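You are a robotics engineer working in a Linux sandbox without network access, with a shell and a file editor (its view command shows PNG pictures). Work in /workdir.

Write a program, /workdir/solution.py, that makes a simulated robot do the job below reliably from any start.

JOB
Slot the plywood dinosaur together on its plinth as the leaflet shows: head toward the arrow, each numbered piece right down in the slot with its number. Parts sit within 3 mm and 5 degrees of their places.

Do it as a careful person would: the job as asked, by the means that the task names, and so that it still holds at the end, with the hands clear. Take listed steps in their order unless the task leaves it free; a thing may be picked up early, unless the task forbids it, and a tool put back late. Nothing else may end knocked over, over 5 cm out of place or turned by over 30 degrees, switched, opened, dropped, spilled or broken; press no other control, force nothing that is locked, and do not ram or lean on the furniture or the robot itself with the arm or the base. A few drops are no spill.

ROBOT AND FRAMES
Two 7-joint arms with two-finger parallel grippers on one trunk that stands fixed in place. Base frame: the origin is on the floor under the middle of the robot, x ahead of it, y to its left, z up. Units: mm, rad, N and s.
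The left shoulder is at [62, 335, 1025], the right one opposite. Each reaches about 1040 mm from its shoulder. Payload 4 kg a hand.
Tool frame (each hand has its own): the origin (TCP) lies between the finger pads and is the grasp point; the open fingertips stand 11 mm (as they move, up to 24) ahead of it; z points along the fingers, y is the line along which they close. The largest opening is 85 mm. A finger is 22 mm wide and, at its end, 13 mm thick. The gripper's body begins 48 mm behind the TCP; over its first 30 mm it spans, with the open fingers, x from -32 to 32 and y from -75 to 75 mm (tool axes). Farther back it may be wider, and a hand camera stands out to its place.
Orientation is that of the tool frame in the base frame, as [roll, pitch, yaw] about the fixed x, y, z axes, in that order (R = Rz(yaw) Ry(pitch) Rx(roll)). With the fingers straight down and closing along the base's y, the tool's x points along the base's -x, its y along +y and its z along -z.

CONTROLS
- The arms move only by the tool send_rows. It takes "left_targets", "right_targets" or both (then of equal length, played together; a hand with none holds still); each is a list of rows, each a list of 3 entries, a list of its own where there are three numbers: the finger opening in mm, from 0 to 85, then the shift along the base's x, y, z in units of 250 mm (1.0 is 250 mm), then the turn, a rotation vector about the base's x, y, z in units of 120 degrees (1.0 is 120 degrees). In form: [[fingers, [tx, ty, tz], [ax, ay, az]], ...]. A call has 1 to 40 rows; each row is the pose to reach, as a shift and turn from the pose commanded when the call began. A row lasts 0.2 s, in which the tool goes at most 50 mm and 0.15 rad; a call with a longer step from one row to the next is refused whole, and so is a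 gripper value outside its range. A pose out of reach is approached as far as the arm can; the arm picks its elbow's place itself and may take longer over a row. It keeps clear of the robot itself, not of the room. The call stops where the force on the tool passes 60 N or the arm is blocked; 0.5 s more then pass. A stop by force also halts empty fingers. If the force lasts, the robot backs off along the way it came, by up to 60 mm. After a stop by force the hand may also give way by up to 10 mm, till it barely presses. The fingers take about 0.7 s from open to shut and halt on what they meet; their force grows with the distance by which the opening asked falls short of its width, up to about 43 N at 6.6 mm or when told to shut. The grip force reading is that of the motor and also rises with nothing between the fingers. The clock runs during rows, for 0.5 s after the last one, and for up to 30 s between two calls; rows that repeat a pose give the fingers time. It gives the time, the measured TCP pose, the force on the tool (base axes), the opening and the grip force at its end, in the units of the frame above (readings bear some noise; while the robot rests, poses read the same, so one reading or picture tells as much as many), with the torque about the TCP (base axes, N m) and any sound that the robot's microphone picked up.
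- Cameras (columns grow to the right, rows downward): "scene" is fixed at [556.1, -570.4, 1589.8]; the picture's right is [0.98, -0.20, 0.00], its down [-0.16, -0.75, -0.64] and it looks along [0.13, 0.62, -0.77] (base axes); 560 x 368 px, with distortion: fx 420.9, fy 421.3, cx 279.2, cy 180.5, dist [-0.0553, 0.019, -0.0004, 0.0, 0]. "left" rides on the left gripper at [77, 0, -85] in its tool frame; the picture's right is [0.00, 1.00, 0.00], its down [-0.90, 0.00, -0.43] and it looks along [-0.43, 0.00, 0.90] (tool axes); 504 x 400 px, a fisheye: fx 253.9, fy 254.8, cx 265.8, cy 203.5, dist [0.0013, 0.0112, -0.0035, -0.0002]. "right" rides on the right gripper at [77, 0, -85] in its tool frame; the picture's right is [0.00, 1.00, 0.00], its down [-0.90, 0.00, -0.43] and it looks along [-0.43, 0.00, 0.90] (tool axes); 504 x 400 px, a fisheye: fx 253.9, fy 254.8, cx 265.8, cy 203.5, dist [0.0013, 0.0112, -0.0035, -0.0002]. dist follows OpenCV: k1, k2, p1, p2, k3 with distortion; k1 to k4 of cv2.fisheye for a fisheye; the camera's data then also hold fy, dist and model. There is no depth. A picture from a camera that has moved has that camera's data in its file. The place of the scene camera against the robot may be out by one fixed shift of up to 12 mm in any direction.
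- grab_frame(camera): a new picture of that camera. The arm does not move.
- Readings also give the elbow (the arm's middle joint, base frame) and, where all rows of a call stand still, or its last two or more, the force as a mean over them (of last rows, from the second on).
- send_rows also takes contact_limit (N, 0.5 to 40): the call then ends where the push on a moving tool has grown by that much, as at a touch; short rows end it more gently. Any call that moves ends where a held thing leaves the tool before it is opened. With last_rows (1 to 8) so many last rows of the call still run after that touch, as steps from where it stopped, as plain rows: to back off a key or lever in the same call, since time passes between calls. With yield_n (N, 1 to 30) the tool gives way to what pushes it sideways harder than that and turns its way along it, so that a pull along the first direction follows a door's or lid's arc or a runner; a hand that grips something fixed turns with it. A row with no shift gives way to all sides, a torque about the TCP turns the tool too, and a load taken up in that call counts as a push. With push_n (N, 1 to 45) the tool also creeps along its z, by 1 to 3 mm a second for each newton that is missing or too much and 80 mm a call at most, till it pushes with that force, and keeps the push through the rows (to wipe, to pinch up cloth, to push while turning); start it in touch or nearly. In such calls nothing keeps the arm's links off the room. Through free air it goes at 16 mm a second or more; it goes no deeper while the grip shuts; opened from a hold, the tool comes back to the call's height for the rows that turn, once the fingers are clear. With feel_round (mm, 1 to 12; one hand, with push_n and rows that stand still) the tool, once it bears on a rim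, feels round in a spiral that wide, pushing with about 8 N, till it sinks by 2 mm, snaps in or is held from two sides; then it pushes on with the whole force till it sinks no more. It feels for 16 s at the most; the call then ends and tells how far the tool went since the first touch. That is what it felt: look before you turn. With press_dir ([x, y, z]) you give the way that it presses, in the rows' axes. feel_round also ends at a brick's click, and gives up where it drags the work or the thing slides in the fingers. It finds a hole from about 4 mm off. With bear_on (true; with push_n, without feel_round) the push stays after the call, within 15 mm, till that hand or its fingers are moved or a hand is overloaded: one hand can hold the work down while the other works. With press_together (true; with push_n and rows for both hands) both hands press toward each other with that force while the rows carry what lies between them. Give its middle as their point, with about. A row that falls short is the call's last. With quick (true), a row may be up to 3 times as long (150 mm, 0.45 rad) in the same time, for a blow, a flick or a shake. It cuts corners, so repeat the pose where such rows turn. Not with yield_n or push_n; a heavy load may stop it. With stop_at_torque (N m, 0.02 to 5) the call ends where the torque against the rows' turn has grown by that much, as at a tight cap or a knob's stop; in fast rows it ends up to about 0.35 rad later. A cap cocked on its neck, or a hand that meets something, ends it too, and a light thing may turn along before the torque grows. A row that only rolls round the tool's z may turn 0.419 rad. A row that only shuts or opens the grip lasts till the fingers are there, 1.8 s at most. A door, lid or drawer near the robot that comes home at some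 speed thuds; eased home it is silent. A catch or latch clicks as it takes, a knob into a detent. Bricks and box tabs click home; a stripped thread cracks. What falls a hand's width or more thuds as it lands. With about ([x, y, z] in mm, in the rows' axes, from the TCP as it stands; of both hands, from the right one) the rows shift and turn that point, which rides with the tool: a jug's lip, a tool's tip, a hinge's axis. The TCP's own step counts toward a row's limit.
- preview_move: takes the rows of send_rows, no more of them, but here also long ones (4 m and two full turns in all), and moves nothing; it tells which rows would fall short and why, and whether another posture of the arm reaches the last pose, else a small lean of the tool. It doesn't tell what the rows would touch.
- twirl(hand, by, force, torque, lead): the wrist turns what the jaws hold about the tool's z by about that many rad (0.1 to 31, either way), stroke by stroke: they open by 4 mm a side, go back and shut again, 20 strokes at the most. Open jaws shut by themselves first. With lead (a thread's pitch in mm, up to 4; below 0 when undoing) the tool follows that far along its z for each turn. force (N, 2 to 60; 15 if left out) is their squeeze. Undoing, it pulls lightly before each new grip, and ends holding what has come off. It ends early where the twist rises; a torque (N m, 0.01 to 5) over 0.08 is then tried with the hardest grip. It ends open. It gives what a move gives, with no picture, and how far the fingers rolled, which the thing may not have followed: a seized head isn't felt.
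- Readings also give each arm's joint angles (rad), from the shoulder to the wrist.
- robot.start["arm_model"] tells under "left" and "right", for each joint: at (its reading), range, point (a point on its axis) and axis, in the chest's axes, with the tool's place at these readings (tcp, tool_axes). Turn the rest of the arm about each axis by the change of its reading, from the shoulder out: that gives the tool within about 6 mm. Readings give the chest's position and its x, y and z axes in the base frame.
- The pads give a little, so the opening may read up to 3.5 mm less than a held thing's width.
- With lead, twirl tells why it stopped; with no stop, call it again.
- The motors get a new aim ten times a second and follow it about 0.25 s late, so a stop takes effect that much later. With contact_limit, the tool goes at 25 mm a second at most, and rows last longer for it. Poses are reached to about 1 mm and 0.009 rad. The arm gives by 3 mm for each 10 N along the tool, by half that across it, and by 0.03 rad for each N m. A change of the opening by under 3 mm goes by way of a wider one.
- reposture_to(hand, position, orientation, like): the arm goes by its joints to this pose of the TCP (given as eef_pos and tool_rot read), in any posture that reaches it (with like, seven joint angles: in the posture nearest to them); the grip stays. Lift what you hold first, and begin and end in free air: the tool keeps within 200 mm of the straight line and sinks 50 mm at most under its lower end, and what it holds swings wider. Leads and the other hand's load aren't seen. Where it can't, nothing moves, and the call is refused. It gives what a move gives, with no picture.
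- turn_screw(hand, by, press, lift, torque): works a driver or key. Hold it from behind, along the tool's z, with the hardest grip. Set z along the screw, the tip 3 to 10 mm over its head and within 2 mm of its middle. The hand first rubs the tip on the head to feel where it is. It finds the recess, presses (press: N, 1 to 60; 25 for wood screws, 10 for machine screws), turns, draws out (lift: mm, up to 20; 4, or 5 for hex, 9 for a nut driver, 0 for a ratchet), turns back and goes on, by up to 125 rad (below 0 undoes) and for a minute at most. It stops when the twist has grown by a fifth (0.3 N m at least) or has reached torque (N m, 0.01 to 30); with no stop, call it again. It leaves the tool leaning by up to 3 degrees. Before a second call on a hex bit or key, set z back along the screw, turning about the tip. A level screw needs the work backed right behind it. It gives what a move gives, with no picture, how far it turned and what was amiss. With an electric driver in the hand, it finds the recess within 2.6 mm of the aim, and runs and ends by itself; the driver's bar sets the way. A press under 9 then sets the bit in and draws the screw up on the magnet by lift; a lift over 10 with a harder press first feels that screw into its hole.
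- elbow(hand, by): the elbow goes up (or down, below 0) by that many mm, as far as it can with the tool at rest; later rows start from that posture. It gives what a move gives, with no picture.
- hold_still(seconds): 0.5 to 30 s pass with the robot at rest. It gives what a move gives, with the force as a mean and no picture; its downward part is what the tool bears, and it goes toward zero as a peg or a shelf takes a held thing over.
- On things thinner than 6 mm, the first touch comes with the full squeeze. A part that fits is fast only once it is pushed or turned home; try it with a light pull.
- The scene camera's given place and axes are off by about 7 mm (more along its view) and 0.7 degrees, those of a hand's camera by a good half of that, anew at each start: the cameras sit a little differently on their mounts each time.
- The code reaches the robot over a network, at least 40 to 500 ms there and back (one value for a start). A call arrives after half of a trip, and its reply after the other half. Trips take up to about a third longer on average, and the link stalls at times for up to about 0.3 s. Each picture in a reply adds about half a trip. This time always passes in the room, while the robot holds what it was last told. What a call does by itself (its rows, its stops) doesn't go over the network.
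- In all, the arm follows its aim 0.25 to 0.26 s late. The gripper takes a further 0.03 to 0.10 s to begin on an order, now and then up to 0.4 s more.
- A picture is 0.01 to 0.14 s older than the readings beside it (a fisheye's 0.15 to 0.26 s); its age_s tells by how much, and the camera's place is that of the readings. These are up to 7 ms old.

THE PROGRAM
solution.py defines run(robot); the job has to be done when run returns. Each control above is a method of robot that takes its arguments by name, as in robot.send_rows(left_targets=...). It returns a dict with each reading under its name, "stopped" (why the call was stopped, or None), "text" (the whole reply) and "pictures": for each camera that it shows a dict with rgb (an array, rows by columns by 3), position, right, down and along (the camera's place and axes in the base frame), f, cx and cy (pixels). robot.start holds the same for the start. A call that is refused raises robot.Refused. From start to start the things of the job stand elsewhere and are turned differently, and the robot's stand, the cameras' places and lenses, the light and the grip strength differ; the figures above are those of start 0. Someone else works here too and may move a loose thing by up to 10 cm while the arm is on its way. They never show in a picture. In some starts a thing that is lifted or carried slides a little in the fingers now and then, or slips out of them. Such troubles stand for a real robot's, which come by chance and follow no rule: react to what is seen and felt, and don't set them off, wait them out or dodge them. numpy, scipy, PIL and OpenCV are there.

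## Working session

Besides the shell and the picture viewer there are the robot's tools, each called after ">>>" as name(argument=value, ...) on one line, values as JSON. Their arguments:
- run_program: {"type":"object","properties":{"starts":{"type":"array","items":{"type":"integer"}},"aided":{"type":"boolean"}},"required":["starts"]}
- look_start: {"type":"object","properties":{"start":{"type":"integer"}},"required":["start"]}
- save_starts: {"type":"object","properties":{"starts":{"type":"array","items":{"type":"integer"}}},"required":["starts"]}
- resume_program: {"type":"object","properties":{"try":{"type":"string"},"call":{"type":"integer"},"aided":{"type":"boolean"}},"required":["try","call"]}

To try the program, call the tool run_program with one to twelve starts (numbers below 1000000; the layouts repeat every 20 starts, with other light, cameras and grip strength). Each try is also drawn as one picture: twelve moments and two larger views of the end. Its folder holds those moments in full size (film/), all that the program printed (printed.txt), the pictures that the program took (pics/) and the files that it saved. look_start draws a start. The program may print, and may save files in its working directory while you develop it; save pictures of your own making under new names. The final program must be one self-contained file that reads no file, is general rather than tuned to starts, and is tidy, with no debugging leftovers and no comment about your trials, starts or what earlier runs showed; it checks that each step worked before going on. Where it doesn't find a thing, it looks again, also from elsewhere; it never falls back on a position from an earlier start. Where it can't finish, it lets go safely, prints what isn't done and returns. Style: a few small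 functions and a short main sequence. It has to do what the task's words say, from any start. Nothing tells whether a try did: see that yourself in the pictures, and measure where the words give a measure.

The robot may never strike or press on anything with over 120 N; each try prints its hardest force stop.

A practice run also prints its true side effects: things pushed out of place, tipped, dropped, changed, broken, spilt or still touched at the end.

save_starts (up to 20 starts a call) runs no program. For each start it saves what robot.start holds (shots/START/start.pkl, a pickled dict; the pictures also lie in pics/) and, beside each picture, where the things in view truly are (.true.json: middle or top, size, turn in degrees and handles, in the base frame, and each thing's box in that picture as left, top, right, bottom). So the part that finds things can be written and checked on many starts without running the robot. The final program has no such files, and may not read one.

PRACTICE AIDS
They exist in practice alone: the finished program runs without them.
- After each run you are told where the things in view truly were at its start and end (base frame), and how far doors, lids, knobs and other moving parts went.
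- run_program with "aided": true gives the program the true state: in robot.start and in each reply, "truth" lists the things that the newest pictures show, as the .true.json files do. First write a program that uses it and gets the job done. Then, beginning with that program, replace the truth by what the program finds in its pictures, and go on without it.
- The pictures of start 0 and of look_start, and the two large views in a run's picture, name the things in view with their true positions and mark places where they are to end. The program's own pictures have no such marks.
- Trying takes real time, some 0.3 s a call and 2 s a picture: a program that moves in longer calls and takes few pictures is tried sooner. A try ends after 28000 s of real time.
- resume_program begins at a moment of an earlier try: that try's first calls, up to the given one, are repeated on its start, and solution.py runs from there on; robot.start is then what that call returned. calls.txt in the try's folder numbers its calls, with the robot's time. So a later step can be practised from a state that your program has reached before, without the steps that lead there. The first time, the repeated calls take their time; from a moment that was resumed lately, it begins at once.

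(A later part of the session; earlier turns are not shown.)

>>> run_program(starts=[0,1,2,4,8,9], aided=true)

```text
start 0: the program crashed; ended at 218 s after 104 calls; force stops 0; side effects: tri fore is still touched; picture: runs/010_start0/film.png
truly, at the start (base frame, mm): model plinth middle [697.0, -93.0, 749.0], turned 154.0 degrees; fore leg piece middle [755.0, 179.0, 790.0], turned -90.0 degrees; hind leg piece middle [755.0, 67.0, 790.0], turned -90.0 degrees; dinosaur spine middle [643.0, 175.0, 772.0], turned -90.0 degrees; horn piece middle [699.0, 146.0, 779.0], turned -90.0 degrees; neck frill middle [755.0, 293.0, 780.0], turned -90.0 degrees; shoulder rib middle [587.0, 59.0, 776.0], turned -90.0 degrees; chest rib middle [699.0, 297.0, 781.0], turned -90.0 degrees; belly rib middle [699.0, 61.0, 785.0], turned -90.0 degrees; flank rib middle [587.0, 297.0, 778.0], turned -90.0 degrees; loin rib middle [587.0, 205.0, 773.0], turned -90.0 degrees; large tail bone middle [699.0, 207.0, 769.0], turned -90.0 degrees; small tail bone middle [587.0, 133.0, 767.0], turned -90.0 degrees; green plug middle [562.0, 466.0, 746.0], turned 180.0 degrees; blue plug middle [605.0, 488.0, 746.0], turned 180.0 degrees; red plug middle [648.0, 502.0, 746.0], turned 180.0 degrees
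truly, at the end (base frame, mm): model plinth middle [622.0, -114.0, 749.0], turned -135.0 degrees; fore leg piece middle [667.0, -70.0, 790.0], turned -45.0 degrees; hind leg piece middle [755.0, 67.0, 790.0], turned -90.0 degrees; dinosaur spine middle [643.0, 175.0, 772.0], turned -90.0 degrees; horn piece middle [699.0, 146.0, 779.0], turned -90.0 degrees; neck frill middle [755.0, 293.0, 780.0], turned -90.0 degrees; shoulder rib middle [587.0, 59.0, 776.0], turned -90.0 degrees; chest rib middle [699.0, 297.0, 781.0], turned -90.0 degrees; belly rib middle [699.0, 61.0, 785.0], turned -90.0 degrees; flank rib middle [587.0, 297.0, 778.0], turned -90.0 degrees; loin rib middle [587.0, 205.0, 773.0], turned -90.0 degrees; large tail bone middle [699.0, 207.0, 769.0], turned -90.0 degrees; small tail bone middle [587.0, 133.0, 767.0], turned -90.0 degrees; plywood dinosaur leaflet middle [966.0, -156.0, 873.0], turned -79.0 degrees; planet gear middle [596.0, -430.0, 747.0], turned -90.0 degrees; ring gear middle [611.0, -550.0, 747.0], turned -90.0 degrees
plinth 0.6228373002542406 [695.27 -89.07 758.  ] 153.66116750862278
   STOP 10 stopped in row 3 (right hand): the held thing left the tool; the commanded pose is now the measured one
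plinth 0.5362853165110695 [ 635.33 -225.98  758.  ] -156.5631727037559
plinth 0.5304266165841176 [ 646.87 -172.08  758.  ] -139.68571572160596
plinth 0.5428934657688704 [ 629.69 -152.99  758.  ] -135.23603532160448
plinth 0.5315966390112611 [ 620.65 -112.25  758.  ] -135.266494796664
calibrate 0.6033406221572755 [ 622.37 -113.43  756.25] [ 2.14 -2.91  7.04  1.22  0.3   1.56]
calibrate 0.6855057072248175 [ 622.28 -114.52  758.59] [-0.08 -0.66 -1.22  5.72  3.04 -5.81]
rack [671.88 175.29 754.  ] 0.0
  survey belly rib (5) 0.91 [698.93  60.85 746.04]
  survey shoulder rib (3) 0.91 [587.34  58.95 746.22]
  survey chest rib (4) 0.91 [699.09 296.4  746.22]
  survey horns (1) 0.9 [699.39 145.64 746.4 ]
  survey spine 0.89 [642.94 175.98 745.93]
  survey loin rib (7) 0.88 [586.34 204.59 745.88]
  survey flank rib (6) 0.87 [587.5  296.71 746.25]
  survey small tail bone (9) 0.84 [587.12 133.27 745.94]
  survey large tail bone (8) 0.8 [699.08 206.47 745.98]
  survey frill (2) 0.75 [755.47 292.77 746.14]
  survey hind legs 0.52 [755.18  67.38 745.92]
  survey fore legs 0.48 [755.58 178.91 746.11]
fore legs
  stands 0.5914960008276545 [755.   178.92 746.18]
  picked fore legs 5.8 [-0.37  0.5   0.29]
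  sight [0.56 0.16] slide [-0.44 -0.22  0.02 -0.02  0.   -0.05] model [ 622.25 -115.65  758.59] seat [0. 0. 0.]
Traceback (most recent call last):
  File "solution.py", line 728, in run
    _run(robot)
    ~~~~^^^^^^^
  File "solution.py", line 695, in run
    model = insert(hand, piece, grip, model, built)
  File "solution.py", line 637, in insert
    hand.go(seat @ shift(y=piece.drop + 3) @ grip)
    ~~~~~~~^^^^^^^^^^^^^^^^^^^^^^^^^^^^^^^^^^^^^^^
  File "solution.py", line 390, in go
    raise Trouble(f"the {self.name} hand didn't get to its place")
<run_path>.Trouble: the left hand didn't get to its place

start 1: the program crashed; ended at 662 s after 353 calls; force stops 0; side effects: tri tail1 is still touched; tri rib5 does not stay where it was left; picture: runs/010_start1/film.png
truly, at the start (base frame, mm): model plinth middle [671.0, -275.0, 749.0], turned -45.0 degrees; fore leg piece middle [755.0, 79.0, 790.0], turned -90.0 degrees; hind leg piece middle [755.0, -33.0, 790.0], turned -90.0 degrees; dinosaur spine middle [643.0, 75.0, 772.0], turned -90.0 degrees; horn piece middle [699.0, 46.0, 779.0], turned -90.0 degrees; neck frill middle [755.0, 193.0, 780.0], turned -90.0 degrees; shoulder rib middle [587.0, -41.0, 776.0], turned -90.0 degrees; chest rib middle [699.0, 197.0, 781.0], turned -90.0 degrees; belly rib middle [699.0, -39.0, 785.0], turned -90.0 degrees; flank rib middle [587.0, 197.0, 778.0], turned -90.0 degrees; loin rib middle [587.0, 105.0, 773.0], turned -90.0 degrees; large tail bone middle [699.0, 107.0, 769.0], turned -90.0 degrees; small tail bone middle [587.0, 33.0, 767.0], turned -90.0 degrees; planet gear middle [596.0, -530.0, 747.0], turned -90.0 degrees; green plug middle [562.0, 366.0, 746.0], turned 180.0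 degrees; planet gear middle [681.0, -535.0, 747.0], turned -83.0 degrees
truly, at the end (base frame, mm): model plinth middle [622.0, -206.0, 749.0], turned -121.0 degrees; fore leg piece middle [655.0, -150.0, 790.0], turned -31.0 degrees; hind leg piece middle [610.0, -237.0, 799.0], turned -58.0 degrees; dinosaur spine middle [670.0, -200.0, 818.0], turned -148.0 degrees; horn piece middle [699.0, 46.0, 779.0], turned -90.0 degrees; neck frill middle [755.0, 193.0, 780.0], turned -90.0 degrees; shoulder rib middle [690.0, -188.0, 821.0], turned -55.0 degrees; chest rib middle [629.0, -199.0, 761.0], turned 100.0 degrees; belly rib middle [654.0, -210.0, 824.0], turned -58.0 degrees; flank rib middle [635.0, -222.0, 844.0], turned -58.0 degrees; loin rib middle [611.0, -237.0, 849.0], turned -59.0 degrees; large tail bone middle [574.0, -255.0, 868.0], turned -61.0 degrees; small tail bone middle [587.0, 33.0, 767.0], turned -90.0 degrees; planet gear middle [596.0, -530.0, 747.0], turned -90.0 degrees; planet gear middle [681.0, -535.0, 747.0], turned -83.0 degrees; ring gear middle [611.0, -650.0, 747.0], turned -90.0 degrees
 True [ 0.52 10.98 -0.25] [0.1, -0.3, 1.8]
  sight [0.04 0.09 0.04 0.23 0.27 0.09 0.13 0.73] slide [-0.55 -0.03  0.02 -0.05  0.03 -0.04] model [ 641.65 -218.85  760.6 ] seat [ 0.74  0.31 -0.33]
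  above [-0.91 34.71  0.5 ]
  down True [ 0.32 10.47 -0.67] [-0.3, 0.5, 0.6]
  check [0.06 0.1  0.03 0.2  0.22 0.12 0.27 0.46] [0.16 8.99 2.41] [-3.73 -0.14 -0.35]
loin rib (7)
  stands 0.8925619834710744 [586.35 104.77 746.2 ]
  picked loin rib (7) 6.1 [-0.08 -0.83  0.55]
  sight [0.04 0.05 0.03 0.24 0.29 0.2  0.05 0.09 0.64] slide [ 0.9  -0.63 -0.01  0.    0.06  0.42] model [ 643.44 -218.53  759.63] seat [ 0.56 -0.03  0.08]
  above [ 0.25 33.95  0.05]
  down True [ 1.42 13.77 -1.25] [-0.2, 1.2, 2.1]
  sight [0.04 0.08 0.04 0.19 0.11 0.09 0.17 0.18 0.77] slide [-0.86  1.39  0.07 -0.03 -0.01 -0.55] model [ 645.13 -216.49  759.11] seat [-0.05  0.06 -0.13]
  above [-1.35 34.15 -0.01]
  down True [ 0.15 15.38  1.02] [-0.4, 0.1, 1.6]
  sight [0.04 0.07 0.05 0.19 0.11 0.07 0.08 0.15 0.81] slide [-2.33  1.93  0.06 -0.05  0.01  0.21] model [ 646.32 -213.79  758.62] seat [-0.13 -0.03 -0.21]
  above [-0.84 34.81  0.18]
  down True [ 0.69 18.76  0.57] [-1.0, -1.5, 0.6]
  sight [0.03 0.09 0.05 0.2  0.13 0.08 0.13 0.11 0.76] slide [ 0.62 -1.15  0.06 -0.02 -0.06  0.72] model [ 648.78 -212.94  758.2 ] seat [-0.01  0.33 -0.28]
  above [-1.07 34.19 -1.39]
  down True [-0.06 22.3  -0.59] [-1.3, -1.2, 1.5]
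  check [0.01 0.09 0.06 0.23 0.11 0.07 0.14 0.11 0.15] [1.65 2.37 2.76] [-0.12  1.01  0.87]
large tail bone (8)
  stands 0.8420371652878437 [699.03 106.29 746.16]
  picked large tail bone (8) 6.1 [-0.31  0.73 -0.06]
  sight [0.02 0.08 0.03 0.19 0.11 0.06 0.16 0.08 0.26 0.49] slide [ 3.43 -0.09  0.   -0.02 -0.02  0.2 ] model [ 650.06 -210.02  758.14] seat [ 0.67 -0.28  0.17]
Traceback (most recent call last):
  File "solution.py", line 728, in run
    _run(robot)
    ~~~~^^^^^^^
  File "solution.py", line 695, in run
    model = insert(hand, piece, grip, model, built)
  File "solution.py", line 637, in insert
    hand.go(seat @ shift(y=piece.drop + 3) @ grip)
    ~~~~~~~^^^^^^^^^^^^^^^^^^^^^^^^^^^^^^^^^^^^^^^
  File "solution.py", line 390, in go
    raise Trouble(f"the {self.name} hand didn't get to its place")
<run_path>.Trouble: the left hand didn't get to its place

start 2: the program crashed; ended at 693 s after 355 calls; force stops 0; side effects: none; picture: runs/010_start2/film.png
truly, at the start (base frame, mm): model plinth middle [706.0, -144.0, 749.0], turned 62.0 degrees; fore leg piece middle [755.0, 229.0, 790.0], turned -90.0 degrees; hind leg piece middle [755.0, 117.0, 790.0], turned -90.0 degrees; dinosaur spine middle [643.0, 225.0, 772.0], turned -90.0 degrees; horn piece middle [699.0, 196.0, 779.0], turned -90.0 degrees; neck frill middle [755.0, 343.0, 780.0], turned -90.0 degrees; shoulder rib middle [587.0, 109.0, 776.0], turned -90.0 degrees; chest rib middle [699.0, 347.0, 781.0], turned -90.0 degrees; belly rib middle [699.0, 111.0, 785.0], turned -90.0 degrees; flank rib middle [587.0, 347.0, 778.0], turned -90.0 degrees; loin rib middle [587.0, 255.0, 773.0], turned -90.0 degrees; large tail bone middle [699.0, 257.0, 769.0],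 turned -90.0 degrees; small tail bone middle [587.0, 183.0, 767.0], turned -90.0 degrees; planet gear middle [596.0, -380.0, 747.0], turned -90.0 degrees; planet gear middle [681.0, -385.0, 747.0], turned -83.0 degrees; green plug middle [562.0, 516.0, 746.0], turned 180.0 degrees
truly, at the end (base frame, mm): model plinth middle [629.0, -62.0, 749.0], turned -136.0 degrees; fore leg piece middle [675.0, -19.0, 789.0], turned -46.0 degrees; hind leg piece middle [584.0, -106.0, 789.0], turned -46.0 degrees; dinosaur spine middle [628.0, -63.0, 824.0], turned -136.0 degrees; horn piece middle [699.0, 196.0, 779.0], turned -90.0 degrees; neck frill middle [755.0, 343.0, 780.0], turned -90.0 degrees; shoulder rib middle [659.0, -33.0, 830.0], turned -46.0 degrees; chest rib middle [644.0, -48.0, 828.0], turned -46.0 degrees; belly rib middle [629.0, -62.0, 826.0], turned -46.0 degrees; flank rib middle [614.0, -77.0, 831.0], turned -46.0 degrees; loin rib middle [599.0, -91.0, 833.0], turned -46.0 degrees; large tail bone middle [567.0, -123.0, 826.0], turned -47.0 degrees; small tail bone middle [551.0, -138.0, 821.0], turned -47.0 degrees; yellow plug middle [691.0, 506.0, 746.0], turned 180.0 degrees; red plug middle [648.0, 552.0, 746.0], turned 180.0 degrees; blue plug middle [605.0, 538.0, 746.0], turned 180.0 degrees
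.1  -0.02  0.07]
large tail bone (8)
  stands 0.8646285226664592 [699.3  256.7  746.12]
  picked large tail bone (8) 6.0 [-0.28 -0.88 -0.52]
  sight [0.54 0.48 0.44 0.65 0.36 0.32 0.36 0.45 0.39 0.83] slide [-1.44  0.56  0.01 -0.02  0.01 -0.24] model [628.58 -62.07 758.71] seat [ 0.04 -0.02 -0.23]
  above [-0.76 35.5   0.28]
  down True [-1.3   1.53  0.34] [-0.3, 0.9, 2.2]
  check [0.53 0.47 0.44 0.64 0.49 0.33 0.39 0.44 0.38 0.57] [-0.34  0.15 -0.26] [ 0.01  0.24 -0.15]
small tail bone (9)
  stands 0.7194767104436274 [587.34 182.93 746.12]
  picked small tail bone (9) 6.0 [-0.99 -1.13 -0.97]
  sight [0.53 0.38 0.42 0.55 0.44 0.31 0.39 0.39 0.39 0.42 0.73] slide [-1.16  1.55 -0.03  0.02  0.01 -0.82] model [628.07 -62.1  758.77] seat [-0.16  0.11 -0.03]
  above [ 0.71 34.52 -0.97]
  down True [ 2.97  2.76 -1.2 ] [-0.1, 0.4, 1.8]
  sight [0.54 0.38 0.43 0.63 0.39 0.24 0.38 0.4  0.41 0.49 0.64] slide [ 0.03 -0.15 -0.    0.    0.    0.19] model [628.92 -62.06 758.79] seat [ 0.12 -0.12  0.04]
  above [ 0.2  33.91  0.74]
  down False [1.45 0.74 0.96] [-1.8, 0.2, 5.7]
  check [0.54 0.39 0.46 0.59 0.5  0.33 0.39 0.4  0.42 0.57 0.52] [-0.22  0.53 -0.18] [-0.13 -0.24 -0.37]
frill (2)
  stands 0.8052227377343032 [754.76 342.97 746.11]
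   ! 353 left hand out of reach, approached as far as the arm can: row 8 (row 8: joint 4 at its end (1 is at the shoulder); short by 6.0 mm and 0.052 rad)
   ! 354 left hand out of reach, approached as far as the arm can: row 1 (row 1: joint 4 at its end (1 is at the shoulder); short by 30.0 mm and 0.052 rad)
   ! 355 left hand out of reach, approached as far as the arm can: row 1 (row 1: joint 4 at its end (1 is at the shoulder); short by 22.0 mm and 0.035 rad)
Traceback (most recent call last):
  File "solution.py", line 728, in run
    _run(robot)
    ~~~~^^^^^^^
  File "solution.py", line 682, in run
    pick(hand, piece, at, grip, height)
    ~~~~^^^^^^^^^^^^^^^^^^^^^^^^^^^^^^^
  File "solution.py", line 589, in pick
    hand.go(raised(above, max(place_of(above)[2], TABLE + 140)), above)
    ~~~~~~~^^^^^^^^^^^^^^^^^^^^^^^^^^^^^^^^^^^^^^^^^^^^^^^^^^^^^^^^^^^^
  File "solution.py", line 390, in go
    raise Trouble(f"the {self.name} hand didn't get to its place")
<run_path>.Trouble: the left hand didn't get to its place

start 4: the program ran to its end; ended at 606 s after 343 calls; force stops 0; side effects: none; picture: runs/010_start4/film.png
truly, at the start (base frame, mm): model plinth middle [733.0, -311.0, 749.0], turned -168.0 degrees; fore leg piece middle [755.0, 79.0, 790.0], turned -90.0 degrees; hind leg piece middle [755.0, -33.0, 790.0], turned -90.0 degrees; dinosaur spine middle [643.0, 75.0, 772.0], turned -90.0 degrees; horn piece middle [699.0, 46.0, 779.0], turned -90.0 degrees; neck frill middle [755.0, 193.0, 780.0], turned -90.0 degrees; shoulder rib middle [587.0, -41.0, 776.0], turned -90.0 degrees; chest rib middle [699.0, 197.0, 781.0], turned -90.0 degrees; belly rib middle [699.0, -39.0, 785.0], turned -90.0 degrees; flank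 rib middle [587.0, 197.0, 778.0], turned -90.0 degrees; loin rib middle [587.0, 105.0, 773.0], turned -90.0 degrees; large tail bone middle [699.0, 107.0, 769.0], turned -90.0 degrees; small tail bone middle [587.0, 33.0, 767.0], turned -90.0 degrees; green plug middle [562.0, 366.0, 746.0], turned 180.0 degrees; blue plug middle [605.0, 388.0, 746.0], turned 180.0 degrees; yellow plug middle [691.0, 356.0, 746.0], turned 180.0 degrees
truly, at the end (base frame, mm): model plinth middle [631.0, -210.0, 749.0], turned -134.0 degrees; fore leg piece middle [675.0, -165.0, 789.0], turned -44.0 degrees; hind leg piece middle [587.0, -255.0, 789.0], turned -44.0 degrees; dinosaur spine middle [631.0, -211.0, 824.0], turned -134.0 degrees; horn piece middle [707.0, -132.0, 846.0], turned -44.0 degrees; neck frill middle [692.0, -148.0, 842.0], turned -43.0 degrees; shoulder rib middle [661.0, -180.0, 830.0], turned -45.0 degrees; chest rib middle [646.0, -195.0, 828.0], turned -45.0 degrees; belly rib middle [631.0, -210.0, 826.0], turned -45.0 degrees; flank rib middle [616.0, -225.0, 831.0], turned -45.0 degrees; loin rib middle [602.0, -240.0, 833.0], turned -44.0 degrees; large tail bone middle [570.0, -272.0, 826.0], turned -45.0 degrees; small tail bone middle [555.0, -288.0, 821.0], turned -44.0 degrees; plywood dinosaur leaflet middle [976.0, -253.0, 873.0], turned -88.0 degrees; green plug middle [562.0, 366.0, 746.0], turned 180.0 degrees; blue plug middle [605.0, 388.0, 746.0], turned 180.0 degrees
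0.39  758.34] seat [ 0.26  0.02 -0.09]
  above [-1.6  32.83 -0.72]
  down False [1.13 0.82 0.19] [-1.1, 2.1, 4.1]
  check [0.4  0.46 0.44 0.66 0.26 0.39 0.69 0.59] [-0.18 -0.02  0.36] [-0.59  0.25  0.08]
loin rib (7)
  stands 0.8492674798019662 [585.7  105.08 746.23]
  picked loin rib (7) 6.0 [-0.18  0.06 -0.76]
  sight [0.41 0.43 0.49 0.66 0.28 0.3  0.48 0.47 0.78] slide [-0.97  1.65 -0.05  0.02  0.06  0.12] model [ 629.96 -210.22  758.54] seat [0.11 0.13 0.09]
  above [-1.75 33.87 -0.34]
  down False [ 0.29  0.97 -0.51] [-1.1, 2.0, 4.9]
  check [0.41 0.45 0.43 0.64 0.29 0.36 0.54 0.54 0.64] [-0.19 -0.03  0.12] [-0.32 -0.06 -0.11]
large tail bone (8)
  stands 0.7907198971694278 [698.81 107.17 746.1 ]
  picked large tail bone (8) 6.1 [0.11 0.66 0.3 ]
  sight [0.4  0.5  0.46 0.65 0.33 0.36 0.43 0.41 0.36 0.76] slide [-0.13 -0.81 -0.03 -0.03  0.03 -0.29] model [ 629.85 -210.84  758.29] seat [ 0.36  0.06 -0.22]
  above [-0.23 35.73 -0.48]
  down False [ 0.02 -0.46  0.45] [-0.8, 1.1, 3.4]
  check [0.4  0.48 0.49 0.65 0.39 0.41 0.47 0.44 0.43 0.52] [-0.14  0.09 -0.29] [-0.54 -0.28 -0.14]
small tail bone (9)
  stands 0.7116863368308708 [587.36  33.19 746.1 ]
  picked small tail bone (9) 6.0 [-0.35  0.13  0.94]
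  sight [0.37 0.4  0.46 0.65 0.35 0.27 0.43 0.46 0.41 0.48 0.7 ] slide [-0.04 -1.05 -0.08  0.02  0.03 -0.39] model [ 629.88 -210.19  758.05] seat [ 0.52  0.05 -0.03]
  above [-0.58 35.69 -0.19]
  down False [ 0.33 -0.88  0.82] [-1.2, 0.5, 4.0]
  check [0.4  0.38 0.48 0.61 0.42 0.38 0.41 0.45 0.49 0.54 0.53] [-0.21 -0.01  0.12] [-1.19  0.09 -0.2 ]
frill (2)
  stands 0.7461029852304277 [754.33 192.7  746.08]
  picked frill (2) 6.0 [-0.42 -0.09  0.69]
  sight [0.22 0.42 0.49 0.41 0.31 0.34 0.31 0.43 0.46 0.13 0.09 0.67] slide [-1.22 -0.89 -0.1  -0.04 -0.1   0.06] model [ 631.32 -208.78  757.2 ] seat [0.34 0.4  0.32]
  above [ 0.88 33.83  0.42]
  down False [ 0.07 -0.68  0.38] [-0.1, -0.5, 3.5]
  check [0.16 0.38 0.52 0.23 0.35 0.39 0.35 0.47 0.44 0.12 0.21 0.77] [0.77 1.63 1.96] [-0.06  0.32  0.12]
horns (1)
  stands 0.8368284994905645 [698.24  46.03 746.48]
  picked horns (1) 6.1 [-0.39  0.03  0.06]
  sight [0.19 0.32 0.2  0.42 0.26 0.25 0.35 0.5  0.43 0.16 0.24 0.68 0.59] slide [-1.06 -2.38 -0.08 -0.04  0.01 -0.07] model [ 630.19 -209.55  755.87] seat [-0.12 -0.63 -0.3 ]
  above [ 0.61 34.88  0.05]
  down False [ 0.35 -0.02 -0.13] [1.0, 1.0, 1.7]
  check [0.23 0.35 0.21 0.48 0.35 0.29 0.36 0.4  0.45 0.16 0.17 0.67 0.72] [-0.09  0.36 -0.04] [0.02 0.08 0.39]

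start 8: the program crashed; ended at 578 s after 339 calls; force stops 1, the hardest at 68 N; side effects: none; picture: runs/010_start8/film.png
truly, at the start (base frame, mm): model plinth middle [689.0, -60.0, 749.0], turned 65.0 degrees; fore leg piece middle [755.0, 229.0, 790.0], turned -90.0 degrees; hind leg piece middle [755.0, 117.0, 790.0], turned -90.0 degrees; dinosaur spine middle [643.0, 225.0, 772.0], turned -90.0 degrees; horn piece middle [699.0, 196.0, 779.0], turned -90.0 degrees; neck frill middle [755.0, 343.0, 780.0], turned -90.0 degrees; shoulder rib middle [587.0, 109.0, 776.0], turned -90.0 degrees; chest rib middle [699.0, 347.0, 781.0], turned -90.0 degrees; belly rib middle [699.0, 111.0, 785.0], turned -90.0 degrees; flank rib middle [587.0, 347.0, 778.0], turned -90.0 degrees; loin rib middle [587.0, 255.0, 773.0], turned -90.0 degrees; large tail bone middle [699.0, 257.0, 769.0], turned -90.0 degrees; small tail bone middle [587.0, 183.0, 767.0], turned -90.0 degrees; green plug middle [562.0, 516.0, 746.0], turned 180.0 degrees; blue plug middle [605.0, 538.0, 746.0], turned 180.0 degrees; yellow plug middle [691.0, 506.0, 746.0], turned 180.0 degrees
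truly, at the end (base frame, mm): model plinth middle [819.0, -41.0, 749.0], turned -101.0 degrees; fore leg piece middle [832.0, 21.0, 789.0], turned -11.0 degrees; hind leg piece middle [807.0, -102.0, 789.0], turned -11.0 degrees; dinosaur spine middle [621.0, -75.0, 766.0], turned -136.0 degrees; horn piece middle [699.0, 196.0, 779.0], turned -90.0 degrees; neck frill middle [755.0, 343.0, 780.0], turned -90.0 degrees; shoulder rib middle [649.0, -41.0, 781.0], turned -46.0 degrees; chest rib middle [637.0, -60.0, 775.0], turned -46.0 degrees; belly rib middle [614.0, -76.0, 794.0], turned -46.0 degrees; flank rib middle [547.0, -53.0, 743.0], turned 133.0 degrees; loin rib middle [584.0, -111.0, 786.0], turned -47.0 degrees; large tail bone middle [568.0, -172.0, 755.0], turned 99.0 degrees; small tail bone middle [523.0, -202.0, 743.0], turned 34.0 degrees; yellow plug middle [691.0, 506.0, 746.0], turned 180.0 degrees; red plug middle [648.0, 552.0, 746.0], turned 180.0 degrees; blue plug middle [605.0, 538.0, 746.0], turned 180.0 degrees
4 -0.02 -0.03 -0.01 -0.13] model [612.95 -79.36 758.42] seat [-0.66 -0.12  0.16]
  above [-0.61 35.07  0.36]
  down False [ 0.75 -4.64 -1.45] [0.9, -0.5, -0.3]
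  check [0.03 0.13 0.05 0.06 0.18 0.15 0.13 0.12 0.2 ] [-1.36 -1.3  -0.96] [ 0.69 -0.81  0.34]
large tail bone (8)
  stands 0.8790039837974863 [700.07 256.96 746.25]
  picked large tail bone (8) 5.9 [-0.04 -0.68  0.06]
  sight [0.05 0.1  0.06 0.08 0.09 0.11 0.13 0.06 0.13 0.67] slide [-1.02  1.58 -0.04 -0.    0.02  0.06] model [612.62 -80.26 758.01] seat [-1.32  0.23  0.01]
  above [ 0.83 34.5  -0.17]
  down False [ 2.63 -5.11 -0.28] [0.1, 1.0, -0.8]
  check [0.04 0.12 0.08 0.07 0.14 0.21 0.11 0.07 0.12 0.09] [-2.55 -0.08  0.14] [-0.24 -0.6   1.92]
small tail bone (9)
  stands 0.7522110547104927 [587.69 182.75 746.08]
  picked small tail bone (9) 5.8 [ 0.58 -1.18 -0.73]
  sight [0.05 0.07 0.07 0.11 0.1  0.14 0.16 0.11 0.15 0.11 0.65] slide [-0.88  1.31 -0.05  0.03  0.01 -0.13] model [610.95 -78.38 757.96] seat [ 1.95  0.09 -0.09]
  above [-0.44 35.69 -0.38]
  down False [-0.26 -2.18 -0.26] [0.4, -0.2, 0.3]
  check [0.05 0.09 0.11 0.12 0.09 0.17 0.13 0.09 0.08 0.07 0.12] [ 2.45 -0.04 -0.23] [-0.33 -0.26 -1.89]
frill (2)
  stands 0.801336322215539 [755.11 343.04 746.46]
   ! 337 left hand out of reach, approached as far as the arm can: row 8 (row 8: joint 4 at its end (1 is at the shoulder); short by 6.0 mm and 0.07 rad)
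   ! 338 left hand out of reach, approached as far as the arm can: row 1 (row 1: joint 4 at its end (1 is at the shoulder); short by 25.0 mm and 0.052 rad)
   ! 339 left hand out of reach, approached as far as the arm can: row 1 (row 1: joint 4 at its end (1 is at the shoulder); short by 20.0 mm and 0.035 rad)
Traceback (most recent call last):
  File "solution.py", line 728, in run
    _run(robot)
    ~~~~^^^^^^^
  File "solution.py", line 682, in run
    pick(hand, piece, at, grip, height)
    ~~~~^^^^^^^^^^^^^^^^^^^^^^^^^^^^^^^
  File "solution.py", line 589, in pick
    hand.go(raised(above, max(place_of(above)[2], TABLE + 140)), above)
    ~~~~~~~^^^^^^^^^^^^^^^^^^^^^^^^^^^^^^^^^^^^^^^^^^^^^^^^^^^^^^^^^^^^
  File "solution.py", line 390, in go
    raise Trouble(f"the {self.name} hand didn't get to its place")
<run_path>.Trouble: the left hand didn't get to its place

start 9: the program crashed; ended at 593 s after 335 calls; force stops 0; side effects: none; picture: runs/010_start9/film.png
truly, at the start (base frame, mm): model plinth middle [618.0, -131.0, 749.0], turned 105.0 degrees; fore leg piece middle [755.0, 229.0, 790.0], turned -90.0 degrees; hind leg piece middle [755.0, 117.0, 790.0], turned -90.0 degrees; dinosaur spine middle [643.0, 225.0, 772.0], turned -90.0 degrees; horn piece middle [699.0, 196.0, 779.0], turned -90.0 degrees; neck frill middle [755.0, 343.0, 780.0], turned -90.0 degrees; shoulder rib middle [587.0, 109.0, 776.0], turned -90.0 degrees; chest rib middle [699.0, 347.0, 781.0], turned -90.0 degrees; belly rib middle [699.0, 111.0, 785.0], turned -90.0 degrees; flank rib middle [587.0, 347.0, 778.0], turned -90.0 degrees; loin rib middle [587.0, 255.0, 773.0], turned -90.0 degrees; large tail bone middle [699.0, 257.0, 769.0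], turned -90.0 degrees; small tail bone middle [587.0, 183.0, 767.0], turned -90.0 degrees; green plug middle [562.0, 516.0, 746.0], turned 180.0 degrees; blue plug middle [605.0, 538.0, 746.0], turned 180.0 degrees; red plug middle [648.0, 552.0, 746.0], turned 180.0 degrees
truly, at the end (base frame, mm): model plinth middle [631.0, -58.0, 749.0], turned -135.0 degrees; fore leg piece middle [671.0, -12.0, 802.0], turned -43.0 degrees; hind leg piece middle [585.0, -104.0, 790.0], turned -45.0 degrees; dinosaur spine middle [625.0, -61.0, 830.0], turned -133.0 degrees; horn piece middle [699.0, 196.0, 779.0], turned -90.0 degrees; neck frill middle [755.0, 343.0, 780.0], turned -90.0 degrees; shoulder rib middle [654.0, -30.0, 840.0], turned -43.0 degrees; chest rib middle [640.0, -45.0, 836.0], turned -43.0 degrees; belly rib middle [626.0, -60.0, 832.0], turned -43.0 degrees; flank rib middle [611.0, -76.0, 836.0], turned -43.0 degrees; loin rib middle [597.0, -91.0, 836.0], turned -43.0 degrees; large tail bone middle [567.0, -124.0, 824.0], turned -43.0 degrees; small tail bone middle [552.0, -139.0, 817.0], turned -42.0 degrees; yellow plug middle [691.0, 506.0, 746.0], turned 180.0 degrees; plywood dinosaur leaflet middle [913.0, 48.0, 873.0], turned -82.0 degrees; red plug middle [648.0, 552.0, 746.0], turned 180.0 degrees
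0.15] model [626.56 -64.69 758.65] seat [ 0.07 -0.09 -0.14]
  above [-0.3  35.7   0.88]
  down False [ 1.56  0.23 -0.25] [-1.8, 0.3, 5.9]
  check [0.45 0.5  0.43 0.58 0.37 0.3  0.39 0.45 0.4  0.56] [-0.27  0.3  -0.3 ] [ 0.11 -0.34 -0.29]
small tail bone (9)
  stands 0.7340130464235941 [587.74 182.51 746.23]
  picked small tail bone (9) 5.7 [0.36 0.25 0.53]
  sight [0.47 0.35 0.41 0.57 0.35 0.33 0.39 0.44 0.43 0.47 0.69] slide [ 0.   -0.16  0.05 -0.02 -0.01  0.03] model [627.36 -64.38 758.67] seat [ 0.39 -0.06 -0.05]
  above [ 0.24 36.56 -1.46]
  down True [0.4  5.61 4.54] [0.4, 0.6, -0.2]
  sight [0.37 0.1  0.39 0.46 0.17 0.08 0.19 0.29 0.28 0.34 0.74] slide [ 0.1  -0.69  0.04 -0.02 -0.01  0.  ] model [625.53 -65.13 759.71] seat [ 1.22 -2.86  0.12]
  above [ 0.48 35.94  0.94]
  down True [ 1.39 10.6   0.77] [-0.6, -1.4, 2.1]
  sight [0.27 0.11 0.26 0.33 0.13 0.16 0.14 0.34 0.35 0.4  0.71] slide [-0.62  0.04  0.05 -0.03 -0.   -0.23] model [624.46 -61.29 759.72] seat [ 2.34 -2.28  0.04]
  above [-1.79 35.12 -1.68]
  down False [-0.64  0.13  1.46] [-2.0, 1.3, 4.8]
  check [0.29 0.14 0.27 0.41 0.16 0.08 0.22 0.35 0.33 0.37 0.39] [-0.51 -3.23  2.44] [ 0.87 -0.31  0.22]
frill (2)
  stands 0.7788204861104868 [755.57 341.73 746.4 ]
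   ! 333 left hand out of reach, approached as far as the arm can: row 8 (row 8: joint 4 at its end (1 is at the shoulder); short by 6.0 mm and 0.052 rad)
   ! 334 left hand out of reach, approached as far as the arm can: row 1 (row 1: joint 4 at its end (1 is at the shoulder); short by 30.0 mm and 0.052 rad)
   ! 335 left hand out of reach, approached as far as the arm can: row 1 (row 1: joint 4 at its end (1 is at the shoulder); short by 25.0 mm and 0.052 rad)
Traceback (most recent call last):
  File "solution.py", line 728, in run
    _run(robot)
    ~~~~^^^^^^^
  File "solution.py", line 682, in run
    pick(hand, piece, at, grip, height)
    ~~~~^^^^^^^^^^^^^^^^^^^^^^^^^^^^^^^
  File "solution.py", line 589, in pick
    hand.go(raised(above, max(place_of(above)[2], TABLE + 140)), above)
    ~~~~~~~^^^^^^^^^^^^^^^^^^^^^^^^^^^^^^^^^^^^^^^^^^^^^^^^^^^^^^^^^^^^
  File "solution.py", line 390, in go
    raise Trouble(f"the {self.name} hand didn't get to its place")
<run_path>.Trouble: the left hand didn't get to its place
```

```bash
cd /workdir; for s in 1 8; do echo == $s; grep -v survey runs/010_start$s/printed.txt | cut -c1-200 | head -42 | tail -n +4; done
```

```text
== 1
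plinth 0.5580497786060407 [ 669.25 -272.38  758.  ] -123.61140124284938
plinth 0.5389277545130141 [ 637.32 -257.52  758.  ] -129.81270092353864
plinth 0.5443480670920819 [ 621.76 -218.2   758.  ] -129.3139356780981
calibrate 0.6003624157559998 [ 623.18 -222.34  757.93] [ 3.1  -2.72 -1.84 -3.74  3.07  0.7 ]
calibrate 0.7054761813192001 [ 623.45 -221.66  758.88] [-2.97  0.6   3.59  1.11 -3.43  0.61]
rack [670.86  73.06 754.  ] 0.0
fore legs
  stands 0.5744752736964628 [753.89  78.56 746.04]
  picked fore legs 6.1 [ 0.29  0.2  -0.41]
  sight [0.55 0.7 ] slide [-0.58  1.22  0.08 -0.07  0.    0.15] model [ 623.82 -221.43  758.82] seat [ 0.  0. -0.]
  above [-0.52 14.44  0.36]
  down False [0.67 0.1  0.16] [-1.9, 1.4, 3.7]
  check [0.53 0.71] [0.15 0.31 0.24] [-0.3   0.09  0.05]
hind legs
  stands 0.5811130643363983 [754.15 -33.58 746.21]
  picked hind legs 5.9 [-0.26  0.53  0.28]
  sight [0.6  0.5  0.58] slide [-0.1   0.73  0.12 -0.01 -0.03  0.1 ] model [ 624.29 -221.45  758.67] seat [-0.  0.  0.]
  above [ 0.09 14.81  0.16]
  down False [0.22 0.22 0.42] [-0.1, 1.2, 5.5]
  check [0.59 0.45 0.65] [0.05 0.91 0.43] [-0.05 -0.15  0.06]
spine
  stands 0.9166822448561464 [642.26  75.57 746.35]
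  picked spine 5.9 [ 0.44 -0.32  0.5 ]
  sight [0.1  0.1  0.27 0.64] slide [ 0.08 -0.43  0.04 -0.   -0.05  0.26] model [ 628.31 -220.32  758.29] seat [ 1.39 -0.89  0.29]
  above [-0.48 38.93 -0.35]
  down True [-0.74 36.23 -0.38] [0.3, 0.4, -0.3]
  sight [0.09 0.05 0.28 0.62] slide [-2.49 -0.86  0.02 -0.04 -0.01  0.12] model [ 629.77 -217.75  758.47] seat [-0.03  0.7   0.09]
  above [ 0.04 37.81 -0.08]
  down True [-1.05 28.04  0.75] [-0.1, 0.1, 0.2]
  sight [0.09 0.09 0.26 0.62] slide [ 0.8  -2.02  0.04 -0.05 -0.04  0.61] model [ 628.66 -216.37  758.86] seat [-0.33  0.85  0.32]
  above [ 1.12 38.23 -0.52]
  down True [ 0.31 24.81 -0.3 ] [-0.6, -0.1, -2.0]
  sight [0.08 0.1  0.31 0.62] slide [ 1.76  0.47  0.03 -0.04 -0.06  0.5 ] model [ 631.56 -213.94  759.07] seat [ 0.34 -0.03 -0.69]
  above [-0.34 38.89  0.15]
  down True [-4.77 28.95 -1.27] [0.7, 0.7, 0.9]
  check [0.12 0.21 0.37 0.08] [ 5.33  2.41 -2.15] [-2.49  0.33 -1.65]
shoulder rib (3)
  stands 0.8572858510194001 [586.02 -41.44 746.27]
  picked shoulder rib (3) 5.9 [-0.11 -0.08 -0.01]
== 8
plinth 0.6731796282135586 [ 661.9  -182.75  758.  ] -147.17012714576543
plinth 0.5711922800084124 [ 644.3  -121.18  758.  ] -136.84572291851316
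plinth 0.5631229524707435 [629.6 -66.5 758. ] -136.95013617449703
calibrate 0.5769946187480133 [628.22 -68.95 757.53] [ 3.33 -0.56  6.12 -5.13 -4.27  3.72]
calibrate 0.7126824193273472 [627.55 -68.93 759.94] [-3.39  1.23  6.13 -1.65 -4.37 -1.15]
rack [671.48 224.58 754.  ] 0.0
fore legs
  stands 0.6144064944237471 [754.85 228.86 746.61]
  picked fore legs 6.3 [-0.04  1.94  0.08]
  sight [0.58 0.78] slide [ 0.87  1.34 -0.06 -0.01 -0.06  0.15] model [627.14 -68.64 759.7 ] seat [-0.  0.  0.]
  above [ 2.28 14.31 -0.47]
  down False [0.83 0.61 1.93] [-1.5, 0.2, 4.1]
  check [0.55 0.76] [-0.07  0.17 -0.51] [ 0.12  0.07 -0.04]
hind legs
  stands 0.6089460759478457 [754.64 116.33 746.69]
  picked hind legs 6.1 [ 0.73 -0.74  1.88]
  sight [0.61 0.49 0.63] slide [-1.97 -0.87 -0.06 -0.12  0.04  0.15] model [626.59 -70.64 759.32] seat [0. 0. 0.]
  above [-0.97 14.87 -1.44]
  down False [0.73 0.14 0.45] [-1.1, 0.6, 4.0]
  check [0.57 0.48 0.64] [-0.1   0.51  0.04] [-0.45 -0.32  0.23]
spine
  stands 0.897513145989328 [642.19 226.07 747.33]
   STOP 155 stopped (right hand): the force on the tool passed its limit at 68 N (the readings are from after the stop); t
  picked spine 5.8 [-0.09  2.9   0.12]
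  sight [0.05 0.06 0.1  0.56] slide [ 1.45 -2.07 -0.02 -0.12  0.03 -0.57] model [623.95 -69.11 759.36] seat [-0.4  -0.41  0.12]
  above [-1.72 38.01  0.2 ]
  down False [-1.1  -2.8  -1.66] [0.2, 0.0, -0.1]
  check [0.07 0.09 0.1  0.21] [-3.18 -3.09 -3.32] [-0.66 -0.22  3.94]
shoulder rib (3)
  stands 0.8518518518518519 [587.27 108.8  746.47]
  picked shoulder rib (3) 5.9 [-1.71  0.11 -0.3 ]
  sight [0.04 0.1  0.06 0.08 0.85] slide [ 0.17  0.34 -0.09  0.12  0.03  0.05] model [620.67 -70.17 759.25] seat [ 0.38 -0.11  0.2 ]
  above [-1.42 36.09 -0.84]
  down False [-1.58 -3.81 -0.43] [0.8, -0.4, 0.3]
  check [0.05 0.12 0.08 0.08 0.31] [ 1.08 -4.24  0.42] [ 0.09 -0.19 -0.64]
chest rib (4)
  stands 0.8335792390172353 [698.21 346.81 746.44]
  picked chest rib (4) 6.0 [-0.09 -0.17 -1.48]
  sight [0.03 0.06 0.05 0.09 0.16 0.82] slide [-0.4   0.17 -0.04  0.03  0.01 -0.2 ] model [619.67 -73.36 759.01] seat [-0.4   0.04 -0.01]
```

```bash
cd /workdir; cat > fits.py <<'E'
import sys,cv2,numpy as np
ims=[]
for a in sys.argv[2:]:
    r,k=a.rsplit(':',1); im=cv2.imread(f'runs/{r}/fit{int(k):02d}.jpg'); cv2.putText(im,a,(10,30),0,1,(255,0,255),2); ims.append(im)
sc=float(sys.argv[1])
cv2.imwrite('v/a.png',cv2.resize(np.vstack(ims),None,fx=sc,fy=sc,interpolation=cv2.INTER_AREA))
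E
python fits.py 0.6 010_start0:0 010_start8:3 010_start8:4
```

```text
(no output)
```

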